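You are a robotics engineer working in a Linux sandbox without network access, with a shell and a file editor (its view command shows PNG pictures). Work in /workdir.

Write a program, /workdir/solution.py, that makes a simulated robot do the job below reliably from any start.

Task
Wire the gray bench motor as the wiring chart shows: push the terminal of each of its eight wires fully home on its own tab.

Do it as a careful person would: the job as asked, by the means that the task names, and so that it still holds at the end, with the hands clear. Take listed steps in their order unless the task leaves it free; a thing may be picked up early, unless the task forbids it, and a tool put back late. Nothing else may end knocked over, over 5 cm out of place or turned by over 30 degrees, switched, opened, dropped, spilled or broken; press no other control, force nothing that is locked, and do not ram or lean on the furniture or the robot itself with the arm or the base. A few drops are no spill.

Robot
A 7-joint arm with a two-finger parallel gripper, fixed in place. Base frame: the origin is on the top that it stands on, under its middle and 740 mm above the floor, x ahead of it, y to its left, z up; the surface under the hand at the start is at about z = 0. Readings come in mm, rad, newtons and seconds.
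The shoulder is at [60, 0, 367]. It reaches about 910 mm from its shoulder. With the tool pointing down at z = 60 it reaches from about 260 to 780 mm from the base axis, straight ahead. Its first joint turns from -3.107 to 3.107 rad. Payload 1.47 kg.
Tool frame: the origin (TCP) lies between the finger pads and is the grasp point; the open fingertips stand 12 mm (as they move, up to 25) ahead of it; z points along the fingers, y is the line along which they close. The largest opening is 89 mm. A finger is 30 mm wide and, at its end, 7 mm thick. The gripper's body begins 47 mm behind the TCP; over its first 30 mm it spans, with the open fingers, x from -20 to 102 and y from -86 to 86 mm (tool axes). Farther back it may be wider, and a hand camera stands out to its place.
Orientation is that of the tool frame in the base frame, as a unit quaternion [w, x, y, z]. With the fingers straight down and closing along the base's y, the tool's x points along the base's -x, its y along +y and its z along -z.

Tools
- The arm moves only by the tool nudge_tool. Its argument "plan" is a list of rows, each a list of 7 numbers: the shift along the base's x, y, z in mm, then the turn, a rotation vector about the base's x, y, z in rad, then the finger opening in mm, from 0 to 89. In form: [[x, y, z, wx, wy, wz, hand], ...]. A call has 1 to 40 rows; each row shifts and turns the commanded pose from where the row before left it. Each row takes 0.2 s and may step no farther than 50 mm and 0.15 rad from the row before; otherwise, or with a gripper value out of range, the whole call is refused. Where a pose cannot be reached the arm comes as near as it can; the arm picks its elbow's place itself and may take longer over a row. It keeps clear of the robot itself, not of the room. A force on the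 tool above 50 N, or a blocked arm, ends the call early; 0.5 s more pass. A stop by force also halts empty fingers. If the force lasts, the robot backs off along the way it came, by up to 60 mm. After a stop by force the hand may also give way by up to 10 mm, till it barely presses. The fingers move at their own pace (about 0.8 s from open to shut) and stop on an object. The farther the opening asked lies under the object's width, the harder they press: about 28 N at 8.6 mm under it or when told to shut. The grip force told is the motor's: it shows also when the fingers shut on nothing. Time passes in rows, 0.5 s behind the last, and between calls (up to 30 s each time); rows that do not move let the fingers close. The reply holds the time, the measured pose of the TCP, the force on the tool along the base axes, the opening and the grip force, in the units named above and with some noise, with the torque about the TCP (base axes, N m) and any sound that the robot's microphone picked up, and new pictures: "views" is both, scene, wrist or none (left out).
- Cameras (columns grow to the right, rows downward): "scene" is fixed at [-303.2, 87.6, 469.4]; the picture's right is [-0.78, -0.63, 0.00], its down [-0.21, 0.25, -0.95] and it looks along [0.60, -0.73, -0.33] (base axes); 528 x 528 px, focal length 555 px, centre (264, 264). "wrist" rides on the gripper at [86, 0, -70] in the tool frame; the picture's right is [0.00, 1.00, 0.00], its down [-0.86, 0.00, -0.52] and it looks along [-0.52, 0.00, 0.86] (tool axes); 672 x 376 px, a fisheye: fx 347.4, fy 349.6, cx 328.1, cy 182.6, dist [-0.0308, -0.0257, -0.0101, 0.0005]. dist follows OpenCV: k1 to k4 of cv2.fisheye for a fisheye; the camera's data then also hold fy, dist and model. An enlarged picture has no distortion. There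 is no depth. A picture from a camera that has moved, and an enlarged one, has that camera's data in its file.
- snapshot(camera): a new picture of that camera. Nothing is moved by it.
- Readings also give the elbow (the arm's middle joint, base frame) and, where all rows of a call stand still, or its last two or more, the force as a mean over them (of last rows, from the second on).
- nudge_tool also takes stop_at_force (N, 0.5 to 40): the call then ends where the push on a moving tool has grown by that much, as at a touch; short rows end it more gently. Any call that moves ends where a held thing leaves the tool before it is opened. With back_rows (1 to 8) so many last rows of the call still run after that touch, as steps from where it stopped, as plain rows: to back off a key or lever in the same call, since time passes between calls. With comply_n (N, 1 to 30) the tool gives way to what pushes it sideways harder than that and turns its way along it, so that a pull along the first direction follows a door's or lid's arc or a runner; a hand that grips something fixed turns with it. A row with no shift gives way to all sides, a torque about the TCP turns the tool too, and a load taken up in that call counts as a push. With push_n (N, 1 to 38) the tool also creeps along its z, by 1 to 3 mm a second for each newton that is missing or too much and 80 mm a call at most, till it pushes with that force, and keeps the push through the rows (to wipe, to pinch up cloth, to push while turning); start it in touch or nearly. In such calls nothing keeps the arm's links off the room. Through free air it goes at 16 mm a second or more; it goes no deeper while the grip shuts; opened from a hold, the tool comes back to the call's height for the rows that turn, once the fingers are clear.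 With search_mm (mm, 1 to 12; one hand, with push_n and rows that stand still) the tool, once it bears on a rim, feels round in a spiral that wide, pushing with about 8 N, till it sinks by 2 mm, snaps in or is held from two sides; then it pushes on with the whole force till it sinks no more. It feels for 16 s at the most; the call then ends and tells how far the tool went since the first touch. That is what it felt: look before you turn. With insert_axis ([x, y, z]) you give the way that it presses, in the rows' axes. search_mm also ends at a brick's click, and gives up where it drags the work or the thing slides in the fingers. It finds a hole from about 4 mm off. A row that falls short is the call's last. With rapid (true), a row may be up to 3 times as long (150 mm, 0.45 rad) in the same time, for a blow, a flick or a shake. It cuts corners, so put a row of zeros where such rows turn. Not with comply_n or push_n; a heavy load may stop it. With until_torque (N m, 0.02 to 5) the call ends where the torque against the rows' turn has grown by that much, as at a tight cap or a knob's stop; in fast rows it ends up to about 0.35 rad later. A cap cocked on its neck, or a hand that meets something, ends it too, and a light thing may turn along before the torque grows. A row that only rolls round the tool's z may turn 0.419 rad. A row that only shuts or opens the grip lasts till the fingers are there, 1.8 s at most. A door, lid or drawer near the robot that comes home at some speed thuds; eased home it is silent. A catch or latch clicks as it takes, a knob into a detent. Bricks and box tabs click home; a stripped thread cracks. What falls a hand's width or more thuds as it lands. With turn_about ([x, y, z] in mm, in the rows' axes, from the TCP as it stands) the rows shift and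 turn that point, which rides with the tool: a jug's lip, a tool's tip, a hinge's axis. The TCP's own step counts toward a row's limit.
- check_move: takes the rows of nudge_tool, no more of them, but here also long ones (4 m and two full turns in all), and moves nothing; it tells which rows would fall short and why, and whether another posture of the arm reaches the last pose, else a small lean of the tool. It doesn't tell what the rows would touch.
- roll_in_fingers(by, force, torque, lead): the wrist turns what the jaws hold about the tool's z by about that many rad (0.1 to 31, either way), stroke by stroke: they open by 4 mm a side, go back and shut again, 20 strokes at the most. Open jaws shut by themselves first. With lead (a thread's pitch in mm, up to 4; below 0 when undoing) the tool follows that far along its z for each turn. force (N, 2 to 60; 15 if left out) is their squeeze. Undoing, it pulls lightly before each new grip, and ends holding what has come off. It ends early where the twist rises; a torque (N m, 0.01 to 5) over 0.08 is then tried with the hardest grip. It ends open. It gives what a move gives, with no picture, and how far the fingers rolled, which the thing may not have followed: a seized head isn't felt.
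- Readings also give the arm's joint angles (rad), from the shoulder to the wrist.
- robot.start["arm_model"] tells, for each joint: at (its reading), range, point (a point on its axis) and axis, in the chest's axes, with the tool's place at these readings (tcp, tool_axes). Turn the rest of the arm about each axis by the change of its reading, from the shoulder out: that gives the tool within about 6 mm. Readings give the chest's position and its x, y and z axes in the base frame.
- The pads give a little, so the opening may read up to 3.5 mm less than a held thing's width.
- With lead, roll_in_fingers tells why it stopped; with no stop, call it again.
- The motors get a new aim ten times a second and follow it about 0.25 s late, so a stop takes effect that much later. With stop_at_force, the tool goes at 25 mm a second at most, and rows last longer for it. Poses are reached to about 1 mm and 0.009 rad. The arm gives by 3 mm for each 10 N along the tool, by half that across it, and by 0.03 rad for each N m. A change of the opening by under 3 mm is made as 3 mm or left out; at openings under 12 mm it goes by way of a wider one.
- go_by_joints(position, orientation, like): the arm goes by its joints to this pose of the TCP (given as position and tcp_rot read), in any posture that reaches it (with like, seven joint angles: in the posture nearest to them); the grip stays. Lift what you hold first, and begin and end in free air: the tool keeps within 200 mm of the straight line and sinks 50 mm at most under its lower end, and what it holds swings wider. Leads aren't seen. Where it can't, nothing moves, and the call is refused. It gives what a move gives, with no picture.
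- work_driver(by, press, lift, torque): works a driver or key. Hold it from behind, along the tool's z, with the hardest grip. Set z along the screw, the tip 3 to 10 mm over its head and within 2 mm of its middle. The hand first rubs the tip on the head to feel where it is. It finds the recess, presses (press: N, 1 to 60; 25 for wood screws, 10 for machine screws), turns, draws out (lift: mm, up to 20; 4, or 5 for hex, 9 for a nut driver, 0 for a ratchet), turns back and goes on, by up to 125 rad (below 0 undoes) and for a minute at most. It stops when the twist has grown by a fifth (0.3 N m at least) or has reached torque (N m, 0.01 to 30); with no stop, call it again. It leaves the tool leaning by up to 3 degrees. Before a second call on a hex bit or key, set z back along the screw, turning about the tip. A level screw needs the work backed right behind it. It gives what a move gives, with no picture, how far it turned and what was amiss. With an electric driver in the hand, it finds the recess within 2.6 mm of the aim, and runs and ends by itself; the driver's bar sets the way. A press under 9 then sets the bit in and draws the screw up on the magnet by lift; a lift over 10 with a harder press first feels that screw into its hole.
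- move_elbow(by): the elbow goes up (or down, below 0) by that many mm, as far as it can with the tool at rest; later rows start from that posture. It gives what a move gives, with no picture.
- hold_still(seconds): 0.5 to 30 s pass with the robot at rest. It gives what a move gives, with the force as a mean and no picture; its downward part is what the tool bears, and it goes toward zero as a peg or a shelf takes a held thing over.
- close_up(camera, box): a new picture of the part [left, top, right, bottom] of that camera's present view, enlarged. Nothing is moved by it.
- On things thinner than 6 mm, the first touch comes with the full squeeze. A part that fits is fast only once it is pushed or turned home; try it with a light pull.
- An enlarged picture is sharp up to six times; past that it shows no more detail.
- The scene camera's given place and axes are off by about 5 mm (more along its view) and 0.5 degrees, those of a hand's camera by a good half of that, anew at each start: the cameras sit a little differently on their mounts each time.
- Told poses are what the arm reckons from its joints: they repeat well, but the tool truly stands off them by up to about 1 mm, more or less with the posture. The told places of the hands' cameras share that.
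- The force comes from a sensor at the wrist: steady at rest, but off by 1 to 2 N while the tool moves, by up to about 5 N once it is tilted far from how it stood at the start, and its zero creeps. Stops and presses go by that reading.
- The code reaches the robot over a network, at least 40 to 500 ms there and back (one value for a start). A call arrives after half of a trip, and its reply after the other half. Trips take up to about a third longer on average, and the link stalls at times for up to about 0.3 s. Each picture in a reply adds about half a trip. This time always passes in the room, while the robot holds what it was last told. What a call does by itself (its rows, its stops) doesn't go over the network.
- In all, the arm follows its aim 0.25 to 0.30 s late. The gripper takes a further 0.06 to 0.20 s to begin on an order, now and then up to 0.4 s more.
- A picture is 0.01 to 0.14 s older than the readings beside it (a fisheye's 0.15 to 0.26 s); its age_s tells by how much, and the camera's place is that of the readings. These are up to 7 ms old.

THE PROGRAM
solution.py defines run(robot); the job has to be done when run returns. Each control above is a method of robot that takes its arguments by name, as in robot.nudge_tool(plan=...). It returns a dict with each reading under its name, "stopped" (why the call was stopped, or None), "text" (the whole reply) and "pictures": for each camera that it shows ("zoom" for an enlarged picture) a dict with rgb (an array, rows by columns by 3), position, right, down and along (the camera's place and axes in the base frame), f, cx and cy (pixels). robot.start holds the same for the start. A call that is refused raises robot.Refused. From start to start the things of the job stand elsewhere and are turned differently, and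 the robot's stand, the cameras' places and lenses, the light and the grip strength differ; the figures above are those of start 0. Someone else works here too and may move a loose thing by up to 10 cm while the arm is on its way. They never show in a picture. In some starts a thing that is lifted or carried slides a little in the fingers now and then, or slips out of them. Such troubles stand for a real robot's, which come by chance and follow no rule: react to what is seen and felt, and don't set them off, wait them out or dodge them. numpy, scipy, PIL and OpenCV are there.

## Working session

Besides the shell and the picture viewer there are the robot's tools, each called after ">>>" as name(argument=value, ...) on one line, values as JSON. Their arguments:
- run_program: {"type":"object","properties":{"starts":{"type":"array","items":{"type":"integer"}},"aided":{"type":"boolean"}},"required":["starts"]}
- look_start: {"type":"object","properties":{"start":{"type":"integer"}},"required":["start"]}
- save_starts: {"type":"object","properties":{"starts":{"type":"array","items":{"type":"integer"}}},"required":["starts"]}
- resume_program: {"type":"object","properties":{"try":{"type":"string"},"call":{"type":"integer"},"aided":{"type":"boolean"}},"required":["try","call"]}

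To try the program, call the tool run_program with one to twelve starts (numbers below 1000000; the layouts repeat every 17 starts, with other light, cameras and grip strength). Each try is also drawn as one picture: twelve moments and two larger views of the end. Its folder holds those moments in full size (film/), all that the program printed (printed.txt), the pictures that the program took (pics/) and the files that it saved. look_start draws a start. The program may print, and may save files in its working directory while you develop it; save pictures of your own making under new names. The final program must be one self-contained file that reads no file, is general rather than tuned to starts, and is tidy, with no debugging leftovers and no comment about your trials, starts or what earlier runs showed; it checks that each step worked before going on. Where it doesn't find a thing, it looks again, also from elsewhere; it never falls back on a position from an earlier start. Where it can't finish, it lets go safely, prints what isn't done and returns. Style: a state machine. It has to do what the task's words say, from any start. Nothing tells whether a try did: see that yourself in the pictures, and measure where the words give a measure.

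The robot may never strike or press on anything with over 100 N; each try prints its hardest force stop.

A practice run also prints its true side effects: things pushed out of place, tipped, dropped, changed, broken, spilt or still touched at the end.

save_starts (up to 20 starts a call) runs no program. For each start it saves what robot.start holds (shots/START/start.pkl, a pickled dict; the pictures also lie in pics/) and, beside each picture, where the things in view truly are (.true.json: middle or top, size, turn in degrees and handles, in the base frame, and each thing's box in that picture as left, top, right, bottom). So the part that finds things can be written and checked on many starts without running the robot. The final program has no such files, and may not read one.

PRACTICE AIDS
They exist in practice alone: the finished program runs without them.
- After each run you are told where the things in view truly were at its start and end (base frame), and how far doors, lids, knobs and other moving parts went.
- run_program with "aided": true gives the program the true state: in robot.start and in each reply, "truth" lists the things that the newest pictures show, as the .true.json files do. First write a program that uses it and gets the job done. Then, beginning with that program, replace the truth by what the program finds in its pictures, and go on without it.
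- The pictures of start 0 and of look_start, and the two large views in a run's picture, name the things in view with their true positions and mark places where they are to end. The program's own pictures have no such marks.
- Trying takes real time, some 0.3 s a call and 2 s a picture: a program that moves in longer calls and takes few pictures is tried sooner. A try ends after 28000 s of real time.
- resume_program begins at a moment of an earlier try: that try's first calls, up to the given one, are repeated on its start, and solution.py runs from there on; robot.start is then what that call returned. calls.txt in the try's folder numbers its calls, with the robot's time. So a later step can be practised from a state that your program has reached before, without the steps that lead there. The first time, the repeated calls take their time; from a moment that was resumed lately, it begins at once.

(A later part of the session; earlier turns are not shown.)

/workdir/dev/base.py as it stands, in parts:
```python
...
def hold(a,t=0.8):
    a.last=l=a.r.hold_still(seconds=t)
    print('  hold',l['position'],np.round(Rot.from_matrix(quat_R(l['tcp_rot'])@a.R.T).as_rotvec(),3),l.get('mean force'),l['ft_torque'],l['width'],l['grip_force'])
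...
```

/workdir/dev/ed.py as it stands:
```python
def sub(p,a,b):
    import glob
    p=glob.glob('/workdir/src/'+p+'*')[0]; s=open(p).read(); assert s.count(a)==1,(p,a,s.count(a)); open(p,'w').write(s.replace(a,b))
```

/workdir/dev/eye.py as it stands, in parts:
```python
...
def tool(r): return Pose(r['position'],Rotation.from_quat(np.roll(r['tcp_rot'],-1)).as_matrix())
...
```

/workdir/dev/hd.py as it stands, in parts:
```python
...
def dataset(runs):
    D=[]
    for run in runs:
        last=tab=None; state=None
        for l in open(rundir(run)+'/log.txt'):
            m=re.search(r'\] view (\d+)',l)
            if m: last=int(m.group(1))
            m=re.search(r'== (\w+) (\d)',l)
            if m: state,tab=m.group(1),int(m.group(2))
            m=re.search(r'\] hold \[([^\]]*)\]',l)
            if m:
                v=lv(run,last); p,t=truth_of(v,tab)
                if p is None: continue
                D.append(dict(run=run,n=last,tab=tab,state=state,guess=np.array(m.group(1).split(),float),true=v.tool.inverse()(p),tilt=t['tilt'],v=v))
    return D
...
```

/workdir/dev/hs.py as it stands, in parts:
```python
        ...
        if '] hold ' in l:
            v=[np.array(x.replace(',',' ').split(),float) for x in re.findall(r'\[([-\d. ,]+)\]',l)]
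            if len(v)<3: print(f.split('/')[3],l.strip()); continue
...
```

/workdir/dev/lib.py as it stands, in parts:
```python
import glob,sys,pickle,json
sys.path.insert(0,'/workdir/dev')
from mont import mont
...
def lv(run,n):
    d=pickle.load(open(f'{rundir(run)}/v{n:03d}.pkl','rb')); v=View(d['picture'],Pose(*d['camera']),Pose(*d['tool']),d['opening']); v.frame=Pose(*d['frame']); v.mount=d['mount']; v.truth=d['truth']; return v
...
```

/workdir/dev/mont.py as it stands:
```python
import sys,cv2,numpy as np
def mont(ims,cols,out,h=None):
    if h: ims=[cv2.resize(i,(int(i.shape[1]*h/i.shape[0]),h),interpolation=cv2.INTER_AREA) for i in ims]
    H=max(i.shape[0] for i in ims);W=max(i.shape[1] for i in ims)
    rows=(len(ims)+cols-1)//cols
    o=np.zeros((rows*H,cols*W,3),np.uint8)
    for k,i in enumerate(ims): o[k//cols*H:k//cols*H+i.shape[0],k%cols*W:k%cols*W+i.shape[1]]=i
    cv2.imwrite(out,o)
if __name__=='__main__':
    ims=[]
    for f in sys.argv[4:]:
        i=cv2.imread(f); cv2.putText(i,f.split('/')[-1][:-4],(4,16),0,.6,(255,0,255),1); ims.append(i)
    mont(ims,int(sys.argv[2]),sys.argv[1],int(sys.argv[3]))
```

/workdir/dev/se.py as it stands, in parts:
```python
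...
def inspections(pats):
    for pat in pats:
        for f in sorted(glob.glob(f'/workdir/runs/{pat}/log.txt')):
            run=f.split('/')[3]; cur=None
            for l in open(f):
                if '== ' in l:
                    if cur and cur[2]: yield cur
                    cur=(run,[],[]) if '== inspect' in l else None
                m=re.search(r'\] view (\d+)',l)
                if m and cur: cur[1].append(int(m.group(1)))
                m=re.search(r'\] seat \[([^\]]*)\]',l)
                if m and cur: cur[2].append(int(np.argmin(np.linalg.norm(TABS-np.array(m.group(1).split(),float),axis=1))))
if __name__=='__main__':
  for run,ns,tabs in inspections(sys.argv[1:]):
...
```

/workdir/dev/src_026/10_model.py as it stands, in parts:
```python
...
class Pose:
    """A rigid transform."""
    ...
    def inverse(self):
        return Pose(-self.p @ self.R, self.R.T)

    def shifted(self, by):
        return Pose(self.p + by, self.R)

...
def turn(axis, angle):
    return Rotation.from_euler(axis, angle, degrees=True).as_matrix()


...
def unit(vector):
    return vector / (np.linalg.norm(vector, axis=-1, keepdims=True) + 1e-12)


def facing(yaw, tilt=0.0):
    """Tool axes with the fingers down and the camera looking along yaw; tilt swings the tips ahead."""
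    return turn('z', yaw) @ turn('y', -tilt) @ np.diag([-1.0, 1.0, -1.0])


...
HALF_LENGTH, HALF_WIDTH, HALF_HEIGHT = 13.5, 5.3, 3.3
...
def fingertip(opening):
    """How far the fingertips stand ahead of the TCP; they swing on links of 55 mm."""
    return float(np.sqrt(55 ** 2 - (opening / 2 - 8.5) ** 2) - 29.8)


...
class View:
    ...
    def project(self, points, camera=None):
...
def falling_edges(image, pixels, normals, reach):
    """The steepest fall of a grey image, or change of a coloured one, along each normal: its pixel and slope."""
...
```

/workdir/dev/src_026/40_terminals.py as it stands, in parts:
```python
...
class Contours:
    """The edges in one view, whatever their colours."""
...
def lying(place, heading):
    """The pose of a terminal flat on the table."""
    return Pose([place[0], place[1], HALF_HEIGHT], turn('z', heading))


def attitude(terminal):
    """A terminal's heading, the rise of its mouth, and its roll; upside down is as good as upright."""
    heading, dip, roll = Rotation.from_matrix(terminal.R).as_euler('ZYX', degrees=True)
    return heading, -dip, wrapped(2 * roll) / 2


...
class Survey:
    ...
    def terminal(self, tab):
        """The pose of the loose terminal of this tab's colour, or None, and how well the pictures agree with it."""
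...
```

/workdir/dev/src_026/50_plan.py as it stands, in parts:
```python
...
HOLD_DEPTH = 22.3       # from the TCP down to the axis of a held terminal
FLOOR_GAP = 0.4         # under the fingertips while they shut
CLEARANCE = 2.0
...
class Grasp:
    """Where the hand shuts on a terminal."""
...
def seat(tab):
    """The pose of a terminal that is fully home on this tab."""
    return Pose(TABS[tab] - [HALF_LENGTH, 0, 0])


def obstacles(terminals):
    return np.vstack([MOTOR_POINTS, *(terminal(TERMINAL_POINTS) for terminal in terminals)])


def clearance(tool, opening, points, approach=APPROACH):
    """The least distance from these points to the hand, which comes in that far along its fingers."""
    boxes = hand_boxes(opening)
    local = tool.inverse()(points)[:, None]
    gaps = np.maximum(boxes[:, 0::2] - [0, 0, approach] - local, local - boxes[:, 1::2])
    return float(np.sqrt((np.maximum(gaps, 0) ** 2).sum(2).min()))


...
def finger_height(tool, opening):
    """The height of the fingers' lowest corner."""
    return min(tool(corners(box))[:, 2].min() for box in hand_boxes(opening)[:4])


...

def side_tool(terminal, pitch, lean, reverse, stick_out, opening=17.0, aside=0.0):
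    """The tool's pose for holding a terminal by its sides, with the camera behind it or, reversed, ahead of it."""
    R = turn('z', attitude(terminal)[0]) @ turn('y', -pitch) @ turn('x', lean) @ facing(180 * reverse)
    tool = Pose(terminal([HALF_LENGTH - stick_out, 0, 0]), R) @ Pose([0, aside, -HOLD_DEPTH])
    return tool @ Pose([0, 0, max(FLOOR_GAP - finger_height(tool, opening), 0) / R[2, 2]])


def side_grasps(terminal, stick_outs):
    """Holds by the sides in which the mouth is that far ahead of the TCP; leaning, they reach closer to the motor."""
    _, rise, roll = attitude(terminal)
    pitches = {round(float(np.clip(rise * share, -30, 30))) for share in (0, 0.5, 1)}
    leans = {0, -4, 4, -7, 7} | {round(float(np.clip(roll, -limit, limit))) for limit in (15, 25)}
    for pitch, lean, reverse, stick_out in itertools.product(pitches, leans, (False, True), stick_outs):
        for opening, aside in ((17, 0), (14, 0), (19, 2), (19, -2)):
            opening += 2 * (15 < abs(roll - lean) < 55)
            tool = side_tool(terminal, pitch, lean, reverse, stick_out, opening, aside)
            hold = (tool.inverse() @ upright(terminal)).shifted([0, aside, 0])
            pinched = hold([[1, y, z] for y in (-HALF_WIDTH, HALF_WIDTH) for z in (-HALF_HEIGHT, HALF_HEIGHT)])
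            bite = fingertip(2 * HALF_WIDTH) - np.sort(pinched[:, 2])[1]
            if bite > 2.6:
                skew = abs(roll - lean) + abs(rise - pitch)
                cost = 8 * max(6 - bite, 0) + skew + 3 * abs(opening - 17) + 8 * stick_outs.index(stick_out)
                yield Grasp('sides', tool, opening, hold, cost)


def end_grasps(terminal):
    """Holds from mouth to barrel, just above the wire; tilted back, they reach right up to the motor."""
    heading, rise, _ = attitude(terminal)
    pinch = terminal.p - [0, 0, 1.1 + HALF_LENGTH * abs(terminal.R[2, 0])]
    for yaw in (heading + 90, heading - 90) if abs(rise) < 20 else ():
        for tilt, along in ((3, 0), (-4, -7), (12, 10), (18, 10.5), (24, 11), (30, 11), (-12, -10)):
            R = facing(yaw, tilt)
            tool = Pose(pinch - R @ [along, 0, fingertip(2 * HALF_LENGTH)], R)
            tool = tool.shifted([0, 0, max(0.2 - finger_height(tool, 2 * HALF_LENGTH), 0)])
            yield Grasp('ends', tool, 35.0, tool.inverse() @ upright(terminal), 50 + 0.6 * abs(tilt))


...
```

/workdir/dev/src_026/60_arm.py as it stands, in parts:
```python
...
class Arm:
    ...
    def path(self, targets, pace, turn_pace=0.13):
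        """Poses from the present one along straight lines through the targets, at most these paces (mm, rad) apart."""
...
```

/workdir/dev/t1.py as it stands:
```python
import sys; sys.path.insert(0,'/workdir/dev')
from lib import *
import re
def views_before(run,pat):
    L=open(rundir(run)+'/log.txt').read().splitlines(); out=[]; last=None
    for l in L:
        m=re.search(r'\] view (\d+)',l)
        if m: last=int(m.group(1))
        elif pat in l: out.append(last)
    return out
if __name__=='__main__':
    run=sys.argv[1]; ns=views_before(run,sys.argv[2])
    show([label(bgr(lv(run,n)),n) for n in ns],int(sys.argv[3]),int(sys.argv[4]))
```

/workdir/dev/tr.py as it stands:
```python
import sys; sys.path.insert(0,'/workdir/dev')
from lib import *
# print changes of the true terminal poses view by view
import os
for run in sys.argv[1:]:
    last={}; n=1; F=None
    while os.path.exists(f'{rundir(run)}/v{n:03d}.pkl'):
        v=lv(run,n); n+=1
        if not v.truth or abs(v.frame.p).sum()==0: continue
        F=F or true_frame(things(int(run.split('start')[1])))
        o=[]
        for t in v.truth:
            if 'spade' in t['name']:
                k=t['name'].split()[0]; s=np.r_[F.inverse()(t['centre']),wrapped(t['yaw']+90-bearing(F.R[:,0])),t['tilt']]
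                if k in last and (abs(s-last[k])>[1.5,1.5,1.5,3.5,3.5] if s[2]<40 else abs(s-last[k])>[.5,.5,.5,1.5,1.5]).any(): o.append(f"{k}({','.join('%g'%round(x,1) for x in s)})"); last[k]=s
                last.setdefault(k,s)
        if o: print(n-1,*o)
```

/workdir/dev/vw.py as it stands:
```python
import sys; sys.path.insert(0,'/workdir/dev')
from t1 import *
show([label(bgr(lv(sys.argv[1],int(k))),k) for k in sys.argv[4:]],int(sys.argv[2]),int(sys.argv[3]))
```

View /workdir/v/a.png

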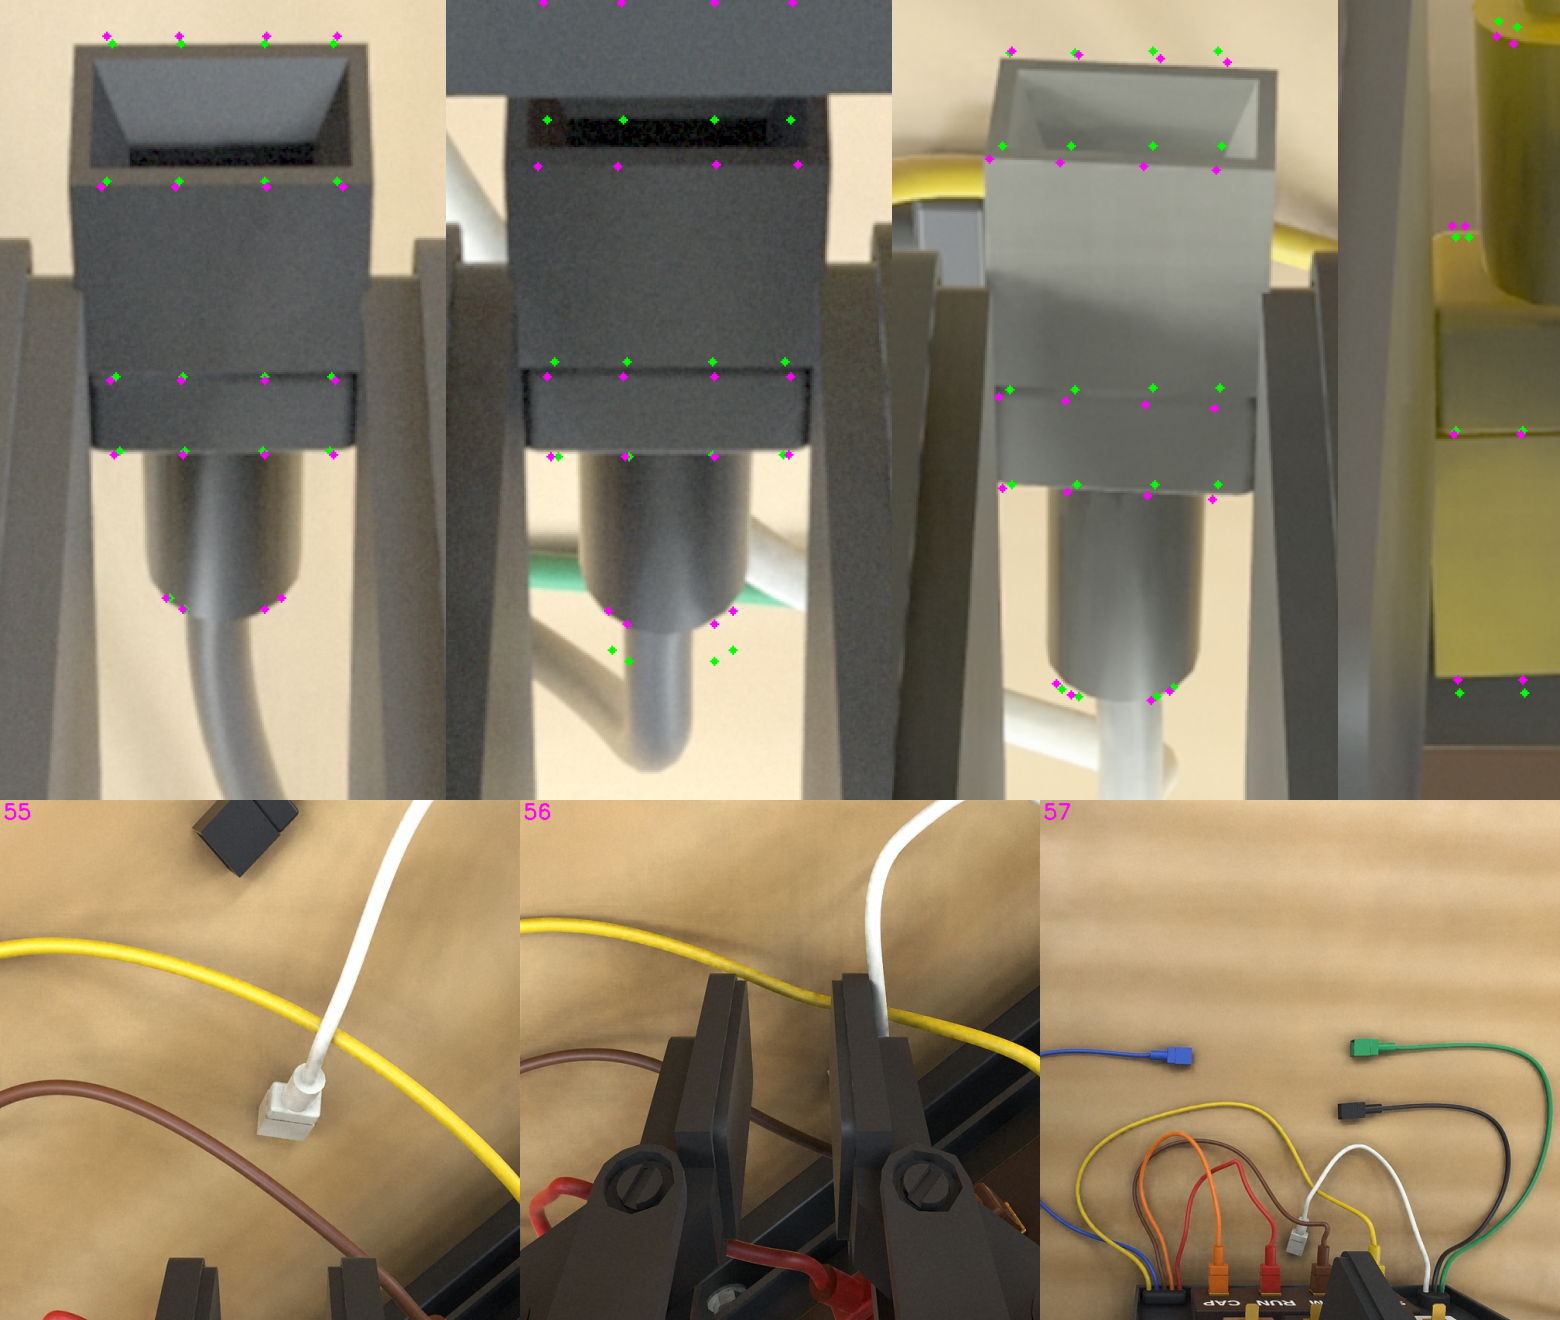

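```bash
cd /workdir; python dev/vw.py 027_start55 4 420 23 24 25 26 69 71 73 74 76 84 93 109; python dev/tr.py 027_start55 | grep -o "^[0-9]* \|white([^)]*)\|red([^)]*)" | tr '\n' ' ' | sed 's/\([0-9]\+  \)\+\([0-9]\+  \)/\2/g' | cut -c1-1800; grep "close look\|replan\|hold" runs/027_start55/log.txt | sed -n '5,9p' | cut -c1-200
```

```text
16  white(-121.5,36.5,5,-113,83) 20  red(-42.5,-48.5,6,68,105) 24  red(-45.5,-51.5,37,70,104) 25  red(-33.5,-13.5,54,3,102) 26  red(-41.5,-15.5,51,-5,108) 27  red(-47.5,-13.5,52,-8,116) 28  red(-63.5,-64.5,5,67,97) 32  red(-64.5,-62.5,5,66,96) 36  red(-65.5,-63.5,35,68,95) 37  red(-34.5,-15.5,54,0,94) 38  red(-13.5,-15.5,56,0,92) 72  white(-117.5,31.5,35,-114,84) 73  white(-34.5,29.5,97,-1,90) 74  white(-41.5,27.5,97,0,89) 75  white(-134.5,30.5,7,-112,77) 79  white(-137.5,33.5,7,-112,79) 83  white(-131.5,27.5,35,-111,80) 84  white(-134.5,28.5,7,-110,80) 88  white(-145.5,27.5,35,-109,80) 89  white(-140.5,25.5,5,-97,87) 93  white(-147.5,26.5,34,-97,87) 94  white(-137.5,23.5,5,-91,90) 98  white(-144.5,23.5,34,-91,90) 99  white(-135.5,27.5,5,-87,90) 103  white(-143.5,27.5,35,-87,90) 104  white(-131.5,28.5,5,-84,90) 108  white(-137.5,28.5,34,-84,90) 109  white(-130.5,29.5,4,-80,90) 113  white(-130.5,28.5,34,-78,93) 114  white(-32.5,27.5,99,0,91) 115  white(-43.5,28.5,99,0,88) 116  white(-44.5,28.5,90,0,121) 117  white(-125.5,39.5,5,-73,90) 121  white(-125.5,39.5,33,-72,89) 122  white(-32.5,27.5,99,2,91) 123  white(-13.5,27.5,98,0,89) 147  white(-13.5,27.5,98,0,91) 150  white(-43.5,27.5,100,0,87) 151  white(-35.5,27.5,99,-1,89) 152  white(-13.5,27.5,98,0,91) 
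[163s c125] close look [-40.17 -44.67   3.3 ] 61.1 [0.97 2.67 0.  ] [0.58 0.67] free [-41.51 -47.11   6.14] [60. 14. 25.] [0.95 0.96]
[163s c126] replan 2 True ('sides', 69, 21.0, [-11.9, 0.0, 22.7], [0.06, 0.11])
[178s c135] hold [-11.92   0.    22.57] [-10.83  -0.43  21.79] 12.5 ('TRUE', array([-11.67,  -0.85,  23.07]), 104)
[189s c138] hold [-10.83  -0.43  21.79] [-11.07  -0.43  21.76] 12.8 ('TRUE', array([-12.51,   0.95,  21.9 ]), 102)
[213s c155] hold [-11.07  -0.43  21.76] [-12.05  -0.29  21.93] 10.9 ('TRUE', array([-1.92,  0.92, 23.6 ]), 108)
```

View /workdir/v/a.png

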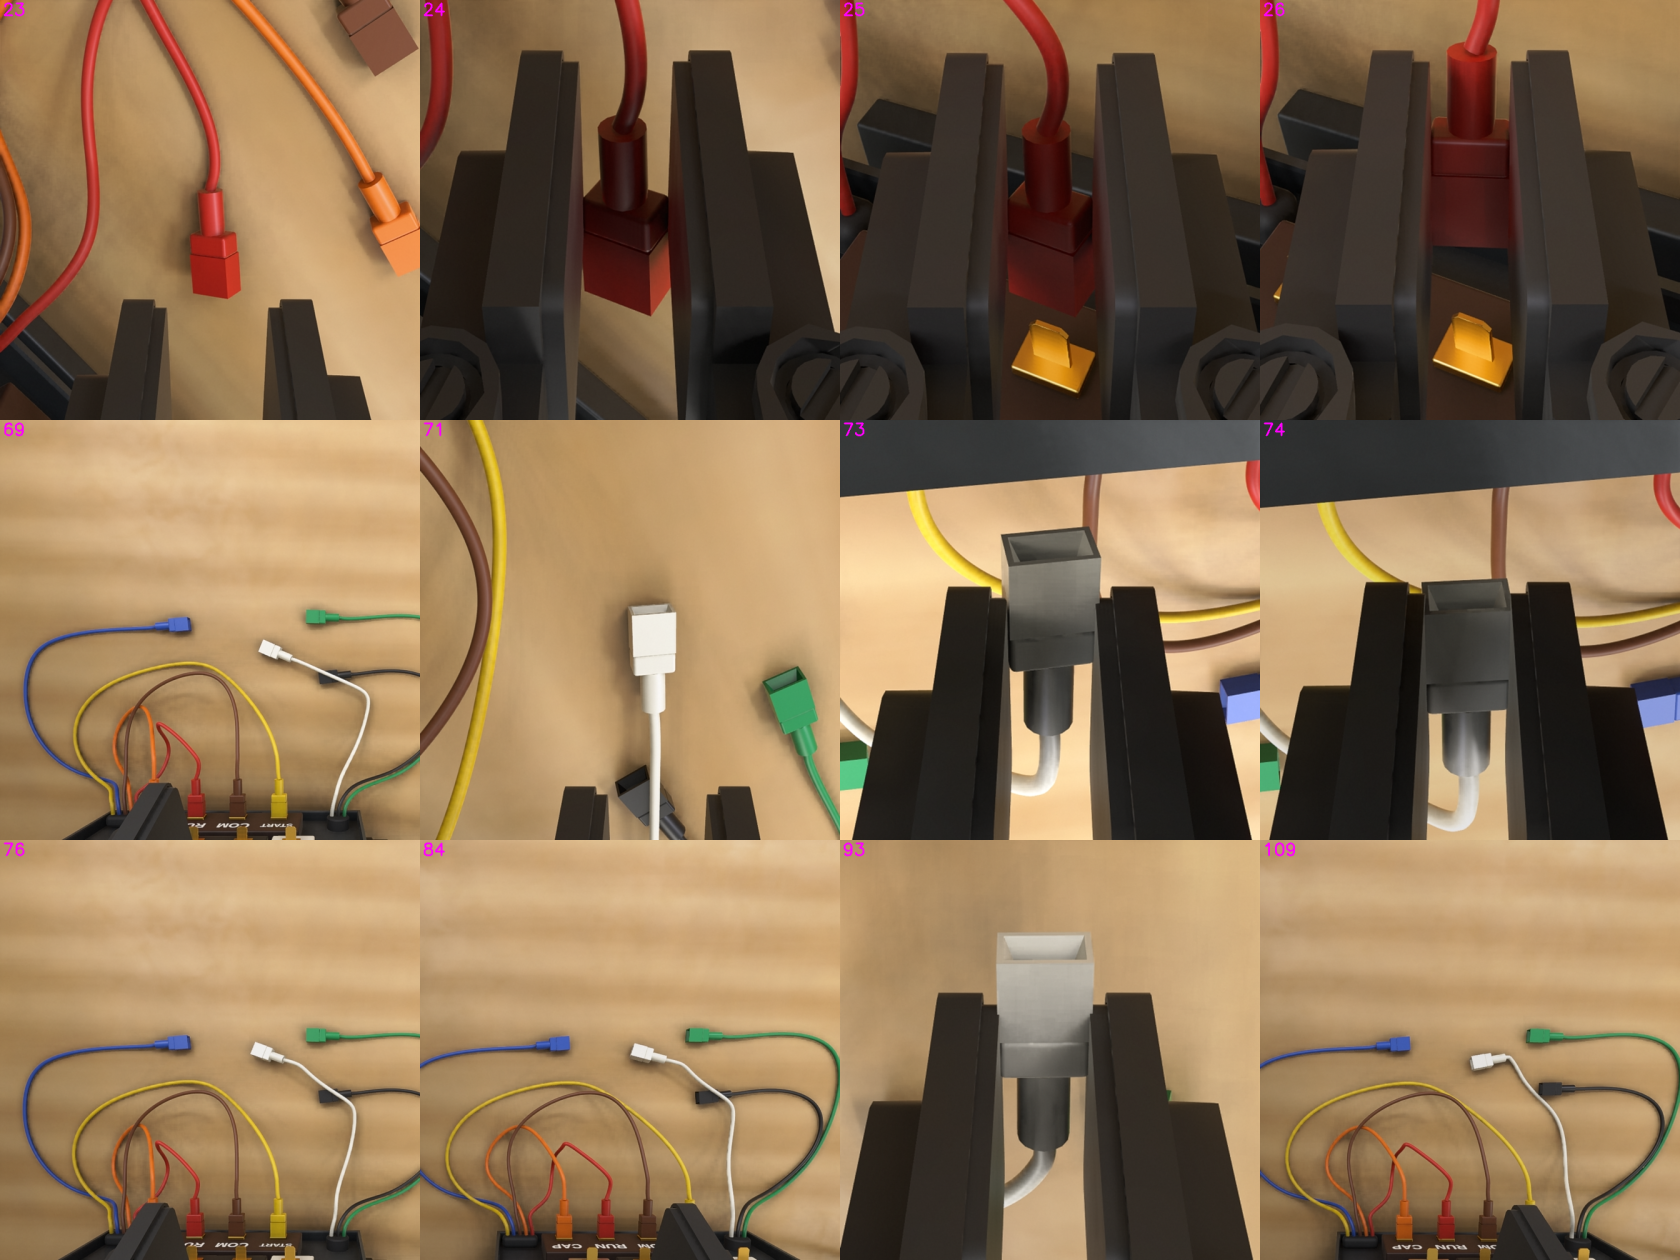

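```bash
cd /workdir; cat > dev/ro.py <<'E'
import sys; sys.path.insert(0,'/workdir/dev')
import lib,re
from lib import *
from scipy.stats import theilslopes
lib.note=lambda *a:None
def pushes(pats):
  for pat in pats:
    for f in sorted(glob.glob(f'/workdir/runs/{pat}/log.txt')):
        run=f.split('/')[3]
        for l in open(f):
            m=re.search(r'== (\w+) (\d)',l)
            if m:
                tab=int(m.group(2))
                if m.group(1) in('lift','unplug'): att=np.zeros(2)
            m=re.search(r'\] view (\d+)',l)
            if m: n=int(m.group(1))
            v=[np.array(x.replace(',',' ').split(),float) for x in re.findall(r'\[([-\d. ,]+)\]',l)]
            if '] agreement' in l: att=att+v[1]
            if '] hold' in l and len(v)>2: h=v[1]; fresh=1; F=0
            m=re.search(r' F \[ *(-[\d.]+)',l)
            if m and 'fresh' in locals() and fresh==1:
                F=max(F,-float(m.group(1)))
                if 'snap' in l: fresh=2
            if '] pushed' in l and fresh: fresh=0; yield run,n,tab,h,att,'True' in l,v[0],F
if __name__=='__main__':
  R=[]
  for run,n,tab,h,att,ok,res,F in pushes(sys.argv[1:]):
    v=lv(run,n); rev=h[0]>0
    pose=Pose(v.tool(h)); C=Contours(v,pose.p)
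    out=[]
    for x,z in [(13.5,3.3),(2.5,3.3)]+[(13.5,-3.3)]*int(rev):
        ys=np.linspace(-4.3,4.3,16); P=np.array([[x,y,z] for y in ys]); px=v.project(pose(P)); up=v.project(pose(P+[0,0,1]))-px
        e,sl=falling_edges(C.figure,px,unit(up),0.6*C.scale); dz=((e-px)*up).sum(1)/(up**2).sum(1)
        out.append(np.degrees(theilslopes(dz,ys)[0]))
    lean=np.degrees(np.arcsin(v.tool.R[1,2]))
    R.append((rev,np.median(out),F))
    if abs(att[1])>2 or not ok or res[0]>2.5 or abs(np.median(out))>4 or F>22: print(run[:3],run[9:],n,tab,'est',att,'lean%.0f'%lean,'world roll',np.round(out),'w',v.opening,'ok' if ok else 'FAIL',res.round(1),F)
  R=np.array(R)
  for r in (0,1): print(R[R[:,0]==r].mean(0),R[R[:,0]==r].std(0))
E
python dev/ro.py '024*' '026*' '027*'
```

```text
024 18 35 0 est [4. 0.] lean0 world roll [2. 0.] w 10.4 ok [ 0.  -0.3  0.4] 24.2
024 18 44 5 est [2. 2.] lean-5 world roll [-5. -3. -6.] w 10.8 ok [ 0.3 -0.2  0.3] 14.0
024 18 50 4 est [14.  0.] lean-0 world roll [-0. -0. -1.] w 10.8 FAIL [ 5.  -0.7 -3. ] 21.6
024 18 51 4 est [18.  0.] lean0 world roll [-0.  1.  1.] w 10.4 ok [ 5.3 -0.3  1.9] 20.8
024 19 29 2 est [2. 0.] lean-4 world roll [-1. -1.] w 10.9 ok [ 3.2 -0.2 -0.8] 13.5
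024 19 56 5 est [ 0. -5.] lean-0 world roll [-1.  2. -1.] w 10.9 ok [ 0.8 -0.1 -0.1] 15.6
024 21 29 2 est [ -2. -10.] lean-13 world roll [ 2. -1.] w 11.1 ok [0.2 0.4 0.5] 29.1
024 21 57 5 est [0. 5.] lean-5 world roll [-0.  0. -0.] w 10.7 ok [1.6 0.1 0.6] 15.0
024 29 61 5 est [ 0. -3.] lean2 world roll [-3. -3. -4.] w 10.8 ok [-0.5 -0.2 -0.8] 15.9
024 30 21 2 est [ 2. -4.] lean-2 world roll [-1. -2.] w 10.8 ok [0.3 0.  0.1] 13.9
024 30 54 4 est [4. 0.] lean0 world roll [-1. -2. -2.] w 10.8 ok [3.1 0.4 0.3] 14.0
026 33 36 3 est [0. 3.] lean4 world roll [-1.  2.] w 10.9 ok [ 0.5  0.2 -0.2] 13.7
026 33 63 4 est [-4. -5.] lean0 world roll [-0. -1. -2.] w 10.9 ok [-0.1 -0.  -0.3] 14.8
026 36 33 2 est [ 0. -4.] lean-3 world roll [ 0. -0.] w 11.2 ok [0.6 0.1 0. ] 12.9
026 36 39 3 est [10.  0.] lean0 world roll [2. 1.] w 10.5 FAIL [3.5 0.2 0.7] 33.8
026 40 35 3 est [0. 2.] lean-5 world roll [-4. -4.] w 10.8 ok [ 0.5  0.3 -0.2] 15.2
026 43 29 2 est [ 2. -4.] lean-3 world roll [ 0. -0.] w 10.9 ok [ 1.6 -0.2 -0.4] 14.8
026 43 56 5 est [ 0. -5.] lean-0 world roll [-2. -1. -2.] w 10.9 ok [-0.4 -0.2 -0.5] 14.7
026 44 27 3 est [2. 3.] lean4 world roll [-2. -2.] w 10.8 ok [ 1.   0.2 -0.6] 11.0
026 45 25 2 est [0. 0.] lean-7 world roll [-1. -1.] w 10.8 FAIL [-4.   0.4 -0.2] 31.0
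026 45 26 2 est [ 2. -4.] lean-7 world roll [-3. -4.] w 10.8 ok [ 0.5  0.4 -1. ] 12.8
026 45 44 0 est [0. 0.] lean0 world roll [-1. -1.] w 10.8 FAIL [-4.2  0.5 -1.5] 30.8
026 45 58 5 est [0. 5.] lean-5 world roll [-1. -4. -1.] w 10.8 ok [ 5.4  0.2 -0.2] 17.5
026 45 76 7 est [0. 5.] lean-5 world roll [-5. -3. -5.] w 10.4 ok [ 1.2  0.4 -0.5] 13.2
026 49 29 2 est [  2. -10.] lean-12 world roll [-2. -6.] w 11.2 FAIL [-2.8 -0.   0.8] 32.9
026 49 30 2 est [  2. -15.] lean-7 world roll [ 4. -4.] w 10.8 ok [ 1.4  0.  -1.5] 15.6
027 55 25 2 est [0. 0.] lean-25 world roll [-3.  0.] w 12.8 FAIL [ 2.8 -1.4 -0.1] 36.5
027 55 26 2 est [-18.   0.] lean-25 world roll [ 0. -5.] w 10.9 FAIL [ 8.2 -1.3 -2.4] 29.2
027 55 37 2 est [-2. -5.] lean5 world roll [-3. -3.] w 10.9 ok [-0.2  0.1  0.8] 17.3
027 55 64 1 est [-8.  0.] lean0 world roll [0. 0.] w 10.4 ok [ 3.7 -0.1 -1.2] 12.8
027 55 73 5 est [ 0. 10.] lean-10 world roll [-0.  2. -0.] w 11.2 FAIL [ 5.6 -0.2  0.6] 31.2
027 55 114 5 est [ 2. 10.] lean-5 world roll [1. 2. 1.] w 10.9 FAIL [ 5.5 -0.4 -0.8] 30.6
027 55 115 5 est [-32.   4.] lean-10 world roll [-3.  1. -0.] w 10.9 FAIL [ 3.2  1.2 -1.1] 8.3
027 58 62 4 est [0. 0.] lean-5 world roll [-5. -3. -7.] w 10.9 ok [-0.6 -0.  -0.4] 12.3
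027 65 79 6 est [ 2. -5.] lean0 world roll [ 0. -0. -0.] w 10.5 ok [ 0.4 -0.   0.8] 18.5
[ 0.   -0.42 15.12] [0.   0.91 3.96]
[ 1.   -0.92 14.74] [0.   1.34 3.  ]
```

```bash
cd /workdir; for a in "027_start55 73" "027_start55 114" "026_start45 58" "024_start30 54"; do set -- $a; echo "-- $a"; grep -B1 -A12 "view $2\$" runs/$1/log.txt | sed 's/ j[-0-9.,]*//' | grep -v "==\|view\|agree" | cut -c1-120 | head -10; done; sed -n 1,40p dev/ps.py
```

```text
-- 027_start55 73
   c509 n5 w0 [-41.9  33.4 120.1] yaw180.0 tilt0.3 F [ 0.7 -0.1 -0.1] 11.2 23.4  
[809s c511] hold [ 8.    0.   22.79] [ 8.    0.09 22.3 ] 11.2 ('TRUE', array([ 9.2 , -0.64, 23.58]), 90)
   c512 n2 w0 [-35.8  31.8 120. ] yaw179.7 tilt0.3 F [ 0.4 -0.1 -0.1] 11.2 22.5  
   c514 n8 w0 [-27.6  31.4 121. ] yaw179.8 tilt0.8 F [-8.6  0.2  2.7] 11.2 22.9  
   c515 n3 w0 [-26.5  31.5 120.6] yaw179.5 tilt0.5 F [-12.5  -0.    2.1] 10.9 23.0  
   c516 n3 w0 [-25.7  31.2 120.6] yaw179.8 tilt0.5 F [-17.5   2.2   4.4] 10.9 23.2  
   c517 n3 w0 [-23.9  31.5 120.6] yaw179.7 tilt0.6 F [-18.   -0.4   0.2] 10.9 22.9  
   c518 n3 w0 [-19.1  31.6 120.5] yaw-179.9 tilt-0.2 F [-16.9   0.8   0.4] 10.9 22.7  
   c519 n3 w0 [-16.5  31.4 120.7] yaw179.8 tilt0.4 F [-17.9  -0.6   0.1] 10.9 22.9  
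   c520 n3 w0 [-15.6  31.6 120.6] yaw180.0 tilt0.3 F [-22.6   0.6   2.4] 10.9 23.2  
-- 027_start55 114
   c804 n2 w0 [-41.3  30.  122.9] yaw179.9 tilt2.0 F [ 0.2 -0.5 -0.7] 10.9 22.4  
[1415s c806] hold [ 7.75  0.   24.36] [ 8.    0.   24.35] 10.9 ('TRUE', array([10.75,  0.22, 24.16]), 91)
   c807 n2 w0 [-35.   32.1 122.4] yaw-179.8 tilt1.7 F [ 0.4 -0.6 -0.6] 10.9 22.7  
   c809 n8 w0 [-27.4  32.1 122.1] yaw179.3 tilt2.3 F [-10.6  -0.1   3.3] 10.9 23.2  
   c810 n3 w0 [-27.3  32.  122.1] yaw179.5 tilt2.2 F [-14.8  -0.8   2.6] 10.9 23.3  
   c811 n3 w0 [-26.5  32.  121.7] yaw179.7 tilt2.4 F [-18.1   0.5   1.9] 10.9 23.3  
   c812 n3 w0 [-23.5  31.9 121.3] yaw179.7 tilt2.5 F [-18.1   0.1   0.6] 10.9 22.8  
   c813 n3 w0 [-20.   31.5 121. ] yaw-179.9 tilt1.9 F [-18.9   0.4   0.8] 10.9 22.6  
   c814 n3 w0 [-17.   31.8 121.3] yaw179.7 tilt1.6 F [-18.8  -0.1  -1. ] 10.9 22.8  
   c815 n3 w0 [-14.7  31.9 121.6] yaw179.8 tilt2.5 F [-21.9   2.5   3.1] 10.9 22.8  
-- 026_start45 58
   c390 n7 w0 [-45.3  30.7 119.9] yaw179.4 tilt2.8 F [ 0.2 -0.1  0. ] 10.8 28.2  
[620s c392] hold [11.98 -0.   22.18] [12.23 -0.   22.17] 10.8 ('TRUE', array([10.27, -0.01, 22.7 ]), 90)
   c393 n2 w0 [-38.6  29.8 119.9] yaw179.9 tilt2.8 F [ 0.1  0.2 -0. ] 10.8 28.1  
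   c395 n8 w0 [-29.7  30.2 120.6] yaw179.8 tilt3.4 F [-7.9  3.3  3.1] 10.8 28.1  
   c396 n3 w0 [-28.1  30.3 120.9] yaw179.2 tilt3.5 F [-10.2   1.2   0.3] 10.8 27.5  
   c397 n3 w0 [-27.6  30.1 120.8] yaw179.7 tilt3.3 F [-15.    2.5   1.4] 10.8 27.6  
   c398 n3 w0 [-25.8  30.2 120.4] yaw179.4 tilt2.8 F [-17.5   1.5   1.9] 10.8 28.0  
   c399 n3 w0 [-21.   30.3 120.6] yaw179.5 tilt2.9 F [-14.1  -1.   -1.7] 10.8 27.8 snap 
   c400 n3 w0 [-18.9  30.1 120.4] yaw179.6 tilt3.1 F [-17.3   1.8   2.3] 10.4 28.0  
   c401 n4 w0 [-18.9  30.  120.5] yaw179.8 tilt3.1 F [-1.8  1.2 -0.6] 10.4 27.2  
-- 024_start30 54
   c347 n3 w0 [-41.4  57.7 120.5] yaw179.6 tilt4.0 F [-0.2 -0.5  0.1] 10.8 28.0  
[655s c349] hold [ 8.    0.   22.34] [ 8.25  0.   22.32] 10.8 ('TRUE', array([ 7.16, -0.94, 23.11]), 88)
   c350 n2 w0 [-33.6  57.5 121.5] yaw-179.8 tilt4.0 F [-0.1 -0.9 -0.1] 10.8 27.5  
   c352 n7 w0 [-24.7  58.3 120.9] yaw179.8 tilt4.3 F [-8.2  0.6  3.3] 10.8 27.9  
   c353 n3 w0 [-23.   58.6 121.2] yaw179.8 tilt4.3 F [-10.9   0.8   4.4] 10.8 27.8  
   c354 n3 w0 [-22.3  58.3 120.9] yaw179.8 tilt4.2 F [-13.8  -2.2   0.1] 10.5 28.0  
   c355 n3 w0 [-18.4  58.1 120.9] yaw180.0 tilt4.1 F [-14.    1.6   3.7] 10.5 27.9 snap 
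   c356 n3 w0 [-16.9  58.2 121.2] yaw-179.9 tilt4.2 F [-17.8   0.2   2.3] 10.5 27.6  
   c357 n3 w0 [-16.9  58.3 121.2] yaw-179.9 tilt4.3 F [-2.7 -1.3  0.3] 10.5 28.3  
   c358 n1 w0 [-17.1  58.4 121.2] yaw-179.8 tilt4.0 F [ 3.4 -4.  -2.4] 10.5 27.7  
import sys,re,glob,numpy as np
np.set_printoptions(suppress=True,precision=1,linewidth=200)
num=lambda t:[float(x) for x in re.findall(r'-?\d+\.?\d*',t)]
A=[]
for run in sys.argv[1:]:
  for f in sorted(glob.glob(f'/workdir/runs/{run}/log.txt')):
    L=open(f).read().splitlines()
    for i,l in enumerate(L):
        if '] down' in l: z=[num(L[i+k])[5] if L[i+k].startswith('   c') else np.nan for k in (-2,-1,1)]
        if '== push' in l:
            k=next((k for k in range(i,len(L)) if 'pushed' in L[k]),None)
            if k is None: continue
            rows=[num(x) for x in L[i+1:k] if x.startswith('   c')]; sn=[j for j,x in enumerate([x for x in L[i+1:k] if x.startswith('   c')]) if 'snap' in x]
            r=np.array([x[:11] for x in rows]); res=num(L[k].split('pushed')[1])
            print(f.split('/')[-2][4:],l[-1],np.array(z),'res',res[2],'tilt',r[0,7],'z',r[[0,1,-2],5]%42,'Fx',r[1:-2,8].round().astype(int),'Fy',r[1:-2,9].round().astype(int),'Fz',r[1:-2,10].round().astype(int),sn)
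            if sn: A.append([*z,res[2]])
A=np.array(A); real=A[:,1]+A[:,3]
for n,e in (('pre',A[:,1]),('post',A[:,2]),('mean',A[:,1:3].mean(1)),('const',25.5)): print(n,np.mean(real-e).round(2),np.std(real-e).round(2))
```

```bash
cd /workdir; python - <<'E'
import glob,re,numpy as np
for f in sorted(glob.glob('runs/02[3-7]*/log.txt')):
    g=[float(m.group(1)) for m in re.finditer(r' w0 .*\] 1[01]\.\d (\d+\.\d) j',open(f).read())]
    if g: print(f.split('/')[1][9:],np.median(g),end=' | ')
E
echo; python dev/ps.py 027_start55 | cut -c1-170 | sed 's/\[[^]]*\] res/res/'
```

```text
0 28.0 | 10 27.9 | 4 27.9 | 9 28.0 | 18 27.9 | 19 27.9 | 20 27.9 | 21 23.0 | 22 27.8 | 24 28.0 | 25 23.0 | 29 27.8 | 30 27.9 | 31 28.0 | 33 27.8 | 25 22.9 | 28 27.9 | 33 27.9 | 34 27.9 | 35 27.9 | 36 27.9 | 40 27.9 | 43 24.9 | 44 27.9 | 45 27.9 | 49 27.9 | 50 28.0 | 51 27.9 | 54 23.85 | 55 22.9 | 56 26.9 | 58 23.8 | 63 27.9 | 64 27.9 | 65 25.9 | 
start55 2 res -0.08 tilt 6.2 z [30.3 30.2 30.5] Fx [ -9 -11 -15 -17 -20 -20 -20 -29 -36] Fy [ 2 -1 -1  0  1 -1  1  3  4] Fz [ 3  1  1  0  2  2  2  2 -8] []
start55 2 res 0.81 tilt 2.7 z [36.6 37.4 38. ] Fx [ -8 -10 -14 -17 -17] Fy [3 2 1 2 0] Fz [4 2 1 2 1] [5]
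start55 3 res 0.45 tilt 2.3 z [35.9 35.9 36.1] Fx [ -8 -10 -14 -12 -17] Fy [ 2  1  2 -1  1] Fz [3 1 2 0 2] [4]
start55 1 res 0.1 tilt 4.1 z [34.6 34.7 34.9] Fx [ -8 -11 -14 -14 -18] Fy [2 0 2 0 0] Fz [2 1 1 0 1] [4]
start55 0 res -0.07 tilt 2.3 z [35.7 35.3 35.5] Fx [ -8 -11 -14 -13 -19] Fy [0 0 0 0 0] Fz [3 2 1 0 3] [4]
start55 1 res -1.21 tilt 8.3 z [34.5 33.3 33. ] Fx [ -7  -9 -13 -11 -15 -18] Fy [3 0 1 0 1 2] Fz [3 1 2 0 2 2] [4]
start55 5 res 0.57 tilt 0.3 z [36.  37.  36.6] Fx [ -9 -12 -18 -18 -17 -18 -23 -28 -31] Fy [ 0  0  2  0  1 -1  1  2  1] Fz [3 2 4 0 0 0 2 5 2] []
start55 5 res -0.78 tilt 1.7 z [38.4 38.1 37.6] Fx [-11 -15 -18 -18 -19 -19 -22 -26 -31] Fy [ 0 -1  0  0  0  0  2  2  0] Fz [ 3  3  2  1  1 -1  3  2  1] 
start55 5 res -0.18 tilt -2.0 z [38.1 37.9 38. ] Fx [-10 -13 -12 -18] Fy [2 1 0 2] Fz [ 3  2 -1  4] [3]
start55 4 res -0.97 tilt -2.0 z [36.5 35.5 35.6] Fx [-10 -14 -12 -18] Fy [2 0 0 1] Fz [4 0 0 2] [3]
start55 6 res -0.27 tilt -0.1 z [36.4 36.1 35.9] Fx [ -8 -10 -14 -13 -17] Fy [2 0 1 0 2] Fz [2 2 2 0 3] [4]
start55 7 res -0.71 tilt 0.1 z [36.7 36.2 35.8] Fx [ -9 -12 -15 -15 -18] Fy [3 3 0 1 1] Fz [3 2 0 0 1] [4]
start55 5 res -1.15 tilt 2.0 z [36.3 35.8 34.7] Fx [ -8 -10 -13 -14 -17] Fy [ 1 -1  0  0  1] Fz [2 1 0 1 2] [4]
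pre -0.32 0.65
post -0.31 0.63
mean -0.31 0.64
const 0.13 1.56
```

```bash
cd /workdir; python - <<'E'
import sys; sys.path.insert(0,'dev')
from ed import sub
s=open('src/50_plan.py').read()
a=s.index('def side_tool('); b=s.index('def end_grasps(')
s=s[:a]+'''def side_tool(terminal, pitch, lean, reverse, stick_out, opening=17.0, aside=0.0):
    """The tool's pose for holding a terminal by its sides, with the camera behind it or, reversed, ahead of it."""
    heading, rise, _ = attitude(terminal)
    R = turn('z', heading) @ turn('y', -rise) @ turn('x', lean) @ turn('y', rise - pitch) @ facing(180 * reverse)
    slant = np.clip(abs(rise - pitch) / 30, 0, 1)
    pinch = HALF_LENGTH - stick_out + slant * (stick_out - HALF_LENGTH + 1)
    along = (HALF_LENGTH - stick_out - pinch) * (0.75 if reverse else -0.75)
    tool = Pose(terminal([pinch, 0, 0]), R) @ Pose([along, aside, -HOLD_DEPTH + 3 * slant])
    return tool @ Pose([0, 0, max(FLOOR_GAP - finger_height(tool, opening), 0) / R[2, 2]])


def side_grasps(terminal, stick_outs, pitches=()):
    """Holds by the sides in which the mouth is that far ahead of the TCP; leaning, they reach closer to the motor."""
    _, rise, roll = attitude(terminal)
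    pitches = {*pitches, *(round(float(np.clip(rise * share, -30, 30))) for share in (0, 0.5, 1))}
    leans = {0, -4, 4, -7, 7} | {round(float(np.clip(roll, -limit, limit))) for limit in (15, 25, 90)}
    for pitch, lean, reverse, stick_out in itertools.product(pitches, leans, (False, True), stick_outs):
        # The pads turn the terminal onto its nearest pair of faces.
        faces = 90 * round((roll - lean) / 110)
        skew, held = abs(roll - lean - faces), facing(180 * reverse).T @ turn('y', pitch - rise) @ turn('x', faces)
        for opening, aside in ((17, 0), (14, 0), (19, 2), (19, -2)):
            opening += 2 * (skew > 15)
            tool = side_tool(terminal, pitch, lean, reverse, stick_out, opening, aside)
            seen = (tool.inverse() @ terminal).shifted([0, aside, 0])
            pinched = seen([[1, y, z] for y in (-HALF_WIDTH, HALF_WIDTH) for z in (-HALF_HEIGHT, HALF_HEIGHT)])
            bite = fingertip(2 * HALF_WIDTH) - np.sort(pinched[:, 2])[1]
            if bite > 2.6 and tool.R[2, 2] < -0.8:
                cost = (8 * max(6 - bite, 0) + max(skew, 3 * skew - 16) + abs(faces) + abs(rise - pitch)
                        + 3 * abs(opening - 17) + 8 * stick_outs.index(stick_out))
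                yield Grasp('sides', tool, opening, Pose(seen.p, held), cost)


'''+s[b:]
open('src/50_plan.py','w').write(s)
E
cat > dev/cov.py <<'E'
import sys,time; sys.path.insert(0,'/workdir/dev')
from lib import *
def best(term,pts):
    G=sorted([*side_grasps(term,(18.,25.5,-4.),(-32,-22,-12,12,22,32)),*end_grasps(term)],key=lambda g:g.cost)
    return next((g for g in G if clearance(g.tool,g.opening,pts)>=CLEARANCE),None)
pts=obstacles([seat(t) for t in range(7)])
for name,T in dict(r51=(-40,-33,3.3,10,0,0),y51=(-47,55,3.3,25,0,0),g54=(-40,-31,13,10,-38,-21),o56=(-35,-25,16,40,-34,22),w65=(-29,18,11,-12,-20,23)).items():
    t0=time.time(); g=best(Pose(T[:3],turn('z',T[3])@turn('y',-T[4])@turn('x',T[5])),pts)
    print(name,g and (g.kind,round(g.cost),g.hold.p,g.tool.R[:,2]),round(time.time()-t0,1))
for h in (0,20,40,60,90,130,180):
    print(h,[(lambda g: g and g.kind[0]+str(round(g.cost)))(best(lying((x,-20),h),pts)) for x in (-25,-35,-45,-55)])
E
python dev/cov.py
```

```text
r51 ('sides', 60, array([13.22,  0.  , 22.89]), array([ 0.52,  0.09, -0.85])) 0.9
y51 ('sides', 60, array([13.22,  0.  , 22.89]), array([ 0.48,  0.22, -0.85])) 0.9
g54 ('sides', 50, array([-3.48,  0.  , 19.78]), array([ 0.27, -0.19, -0.94])) 0.9
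o56 ('sides', 78, array([-9.19,  0.  , 21.91]), array([ 0.17,  0.42, -0.89])) 1.3
w65 ('sides', 83, array([-8.9 ,  0.  , 21.08]), array([ 0.23,  0.06, -0.97])) 1.4
0 [None, 's60', 's23', 's15']
20 [None, 's85', 's23', 's8']
40 [None, None, 's85', 's8']
60 [None, None, None, 'e61']
90 [None, 'e64', 'e57', 'e52']
130 [None, None, None, 's51']
180 [None, 's50', 's25', 's16']
```

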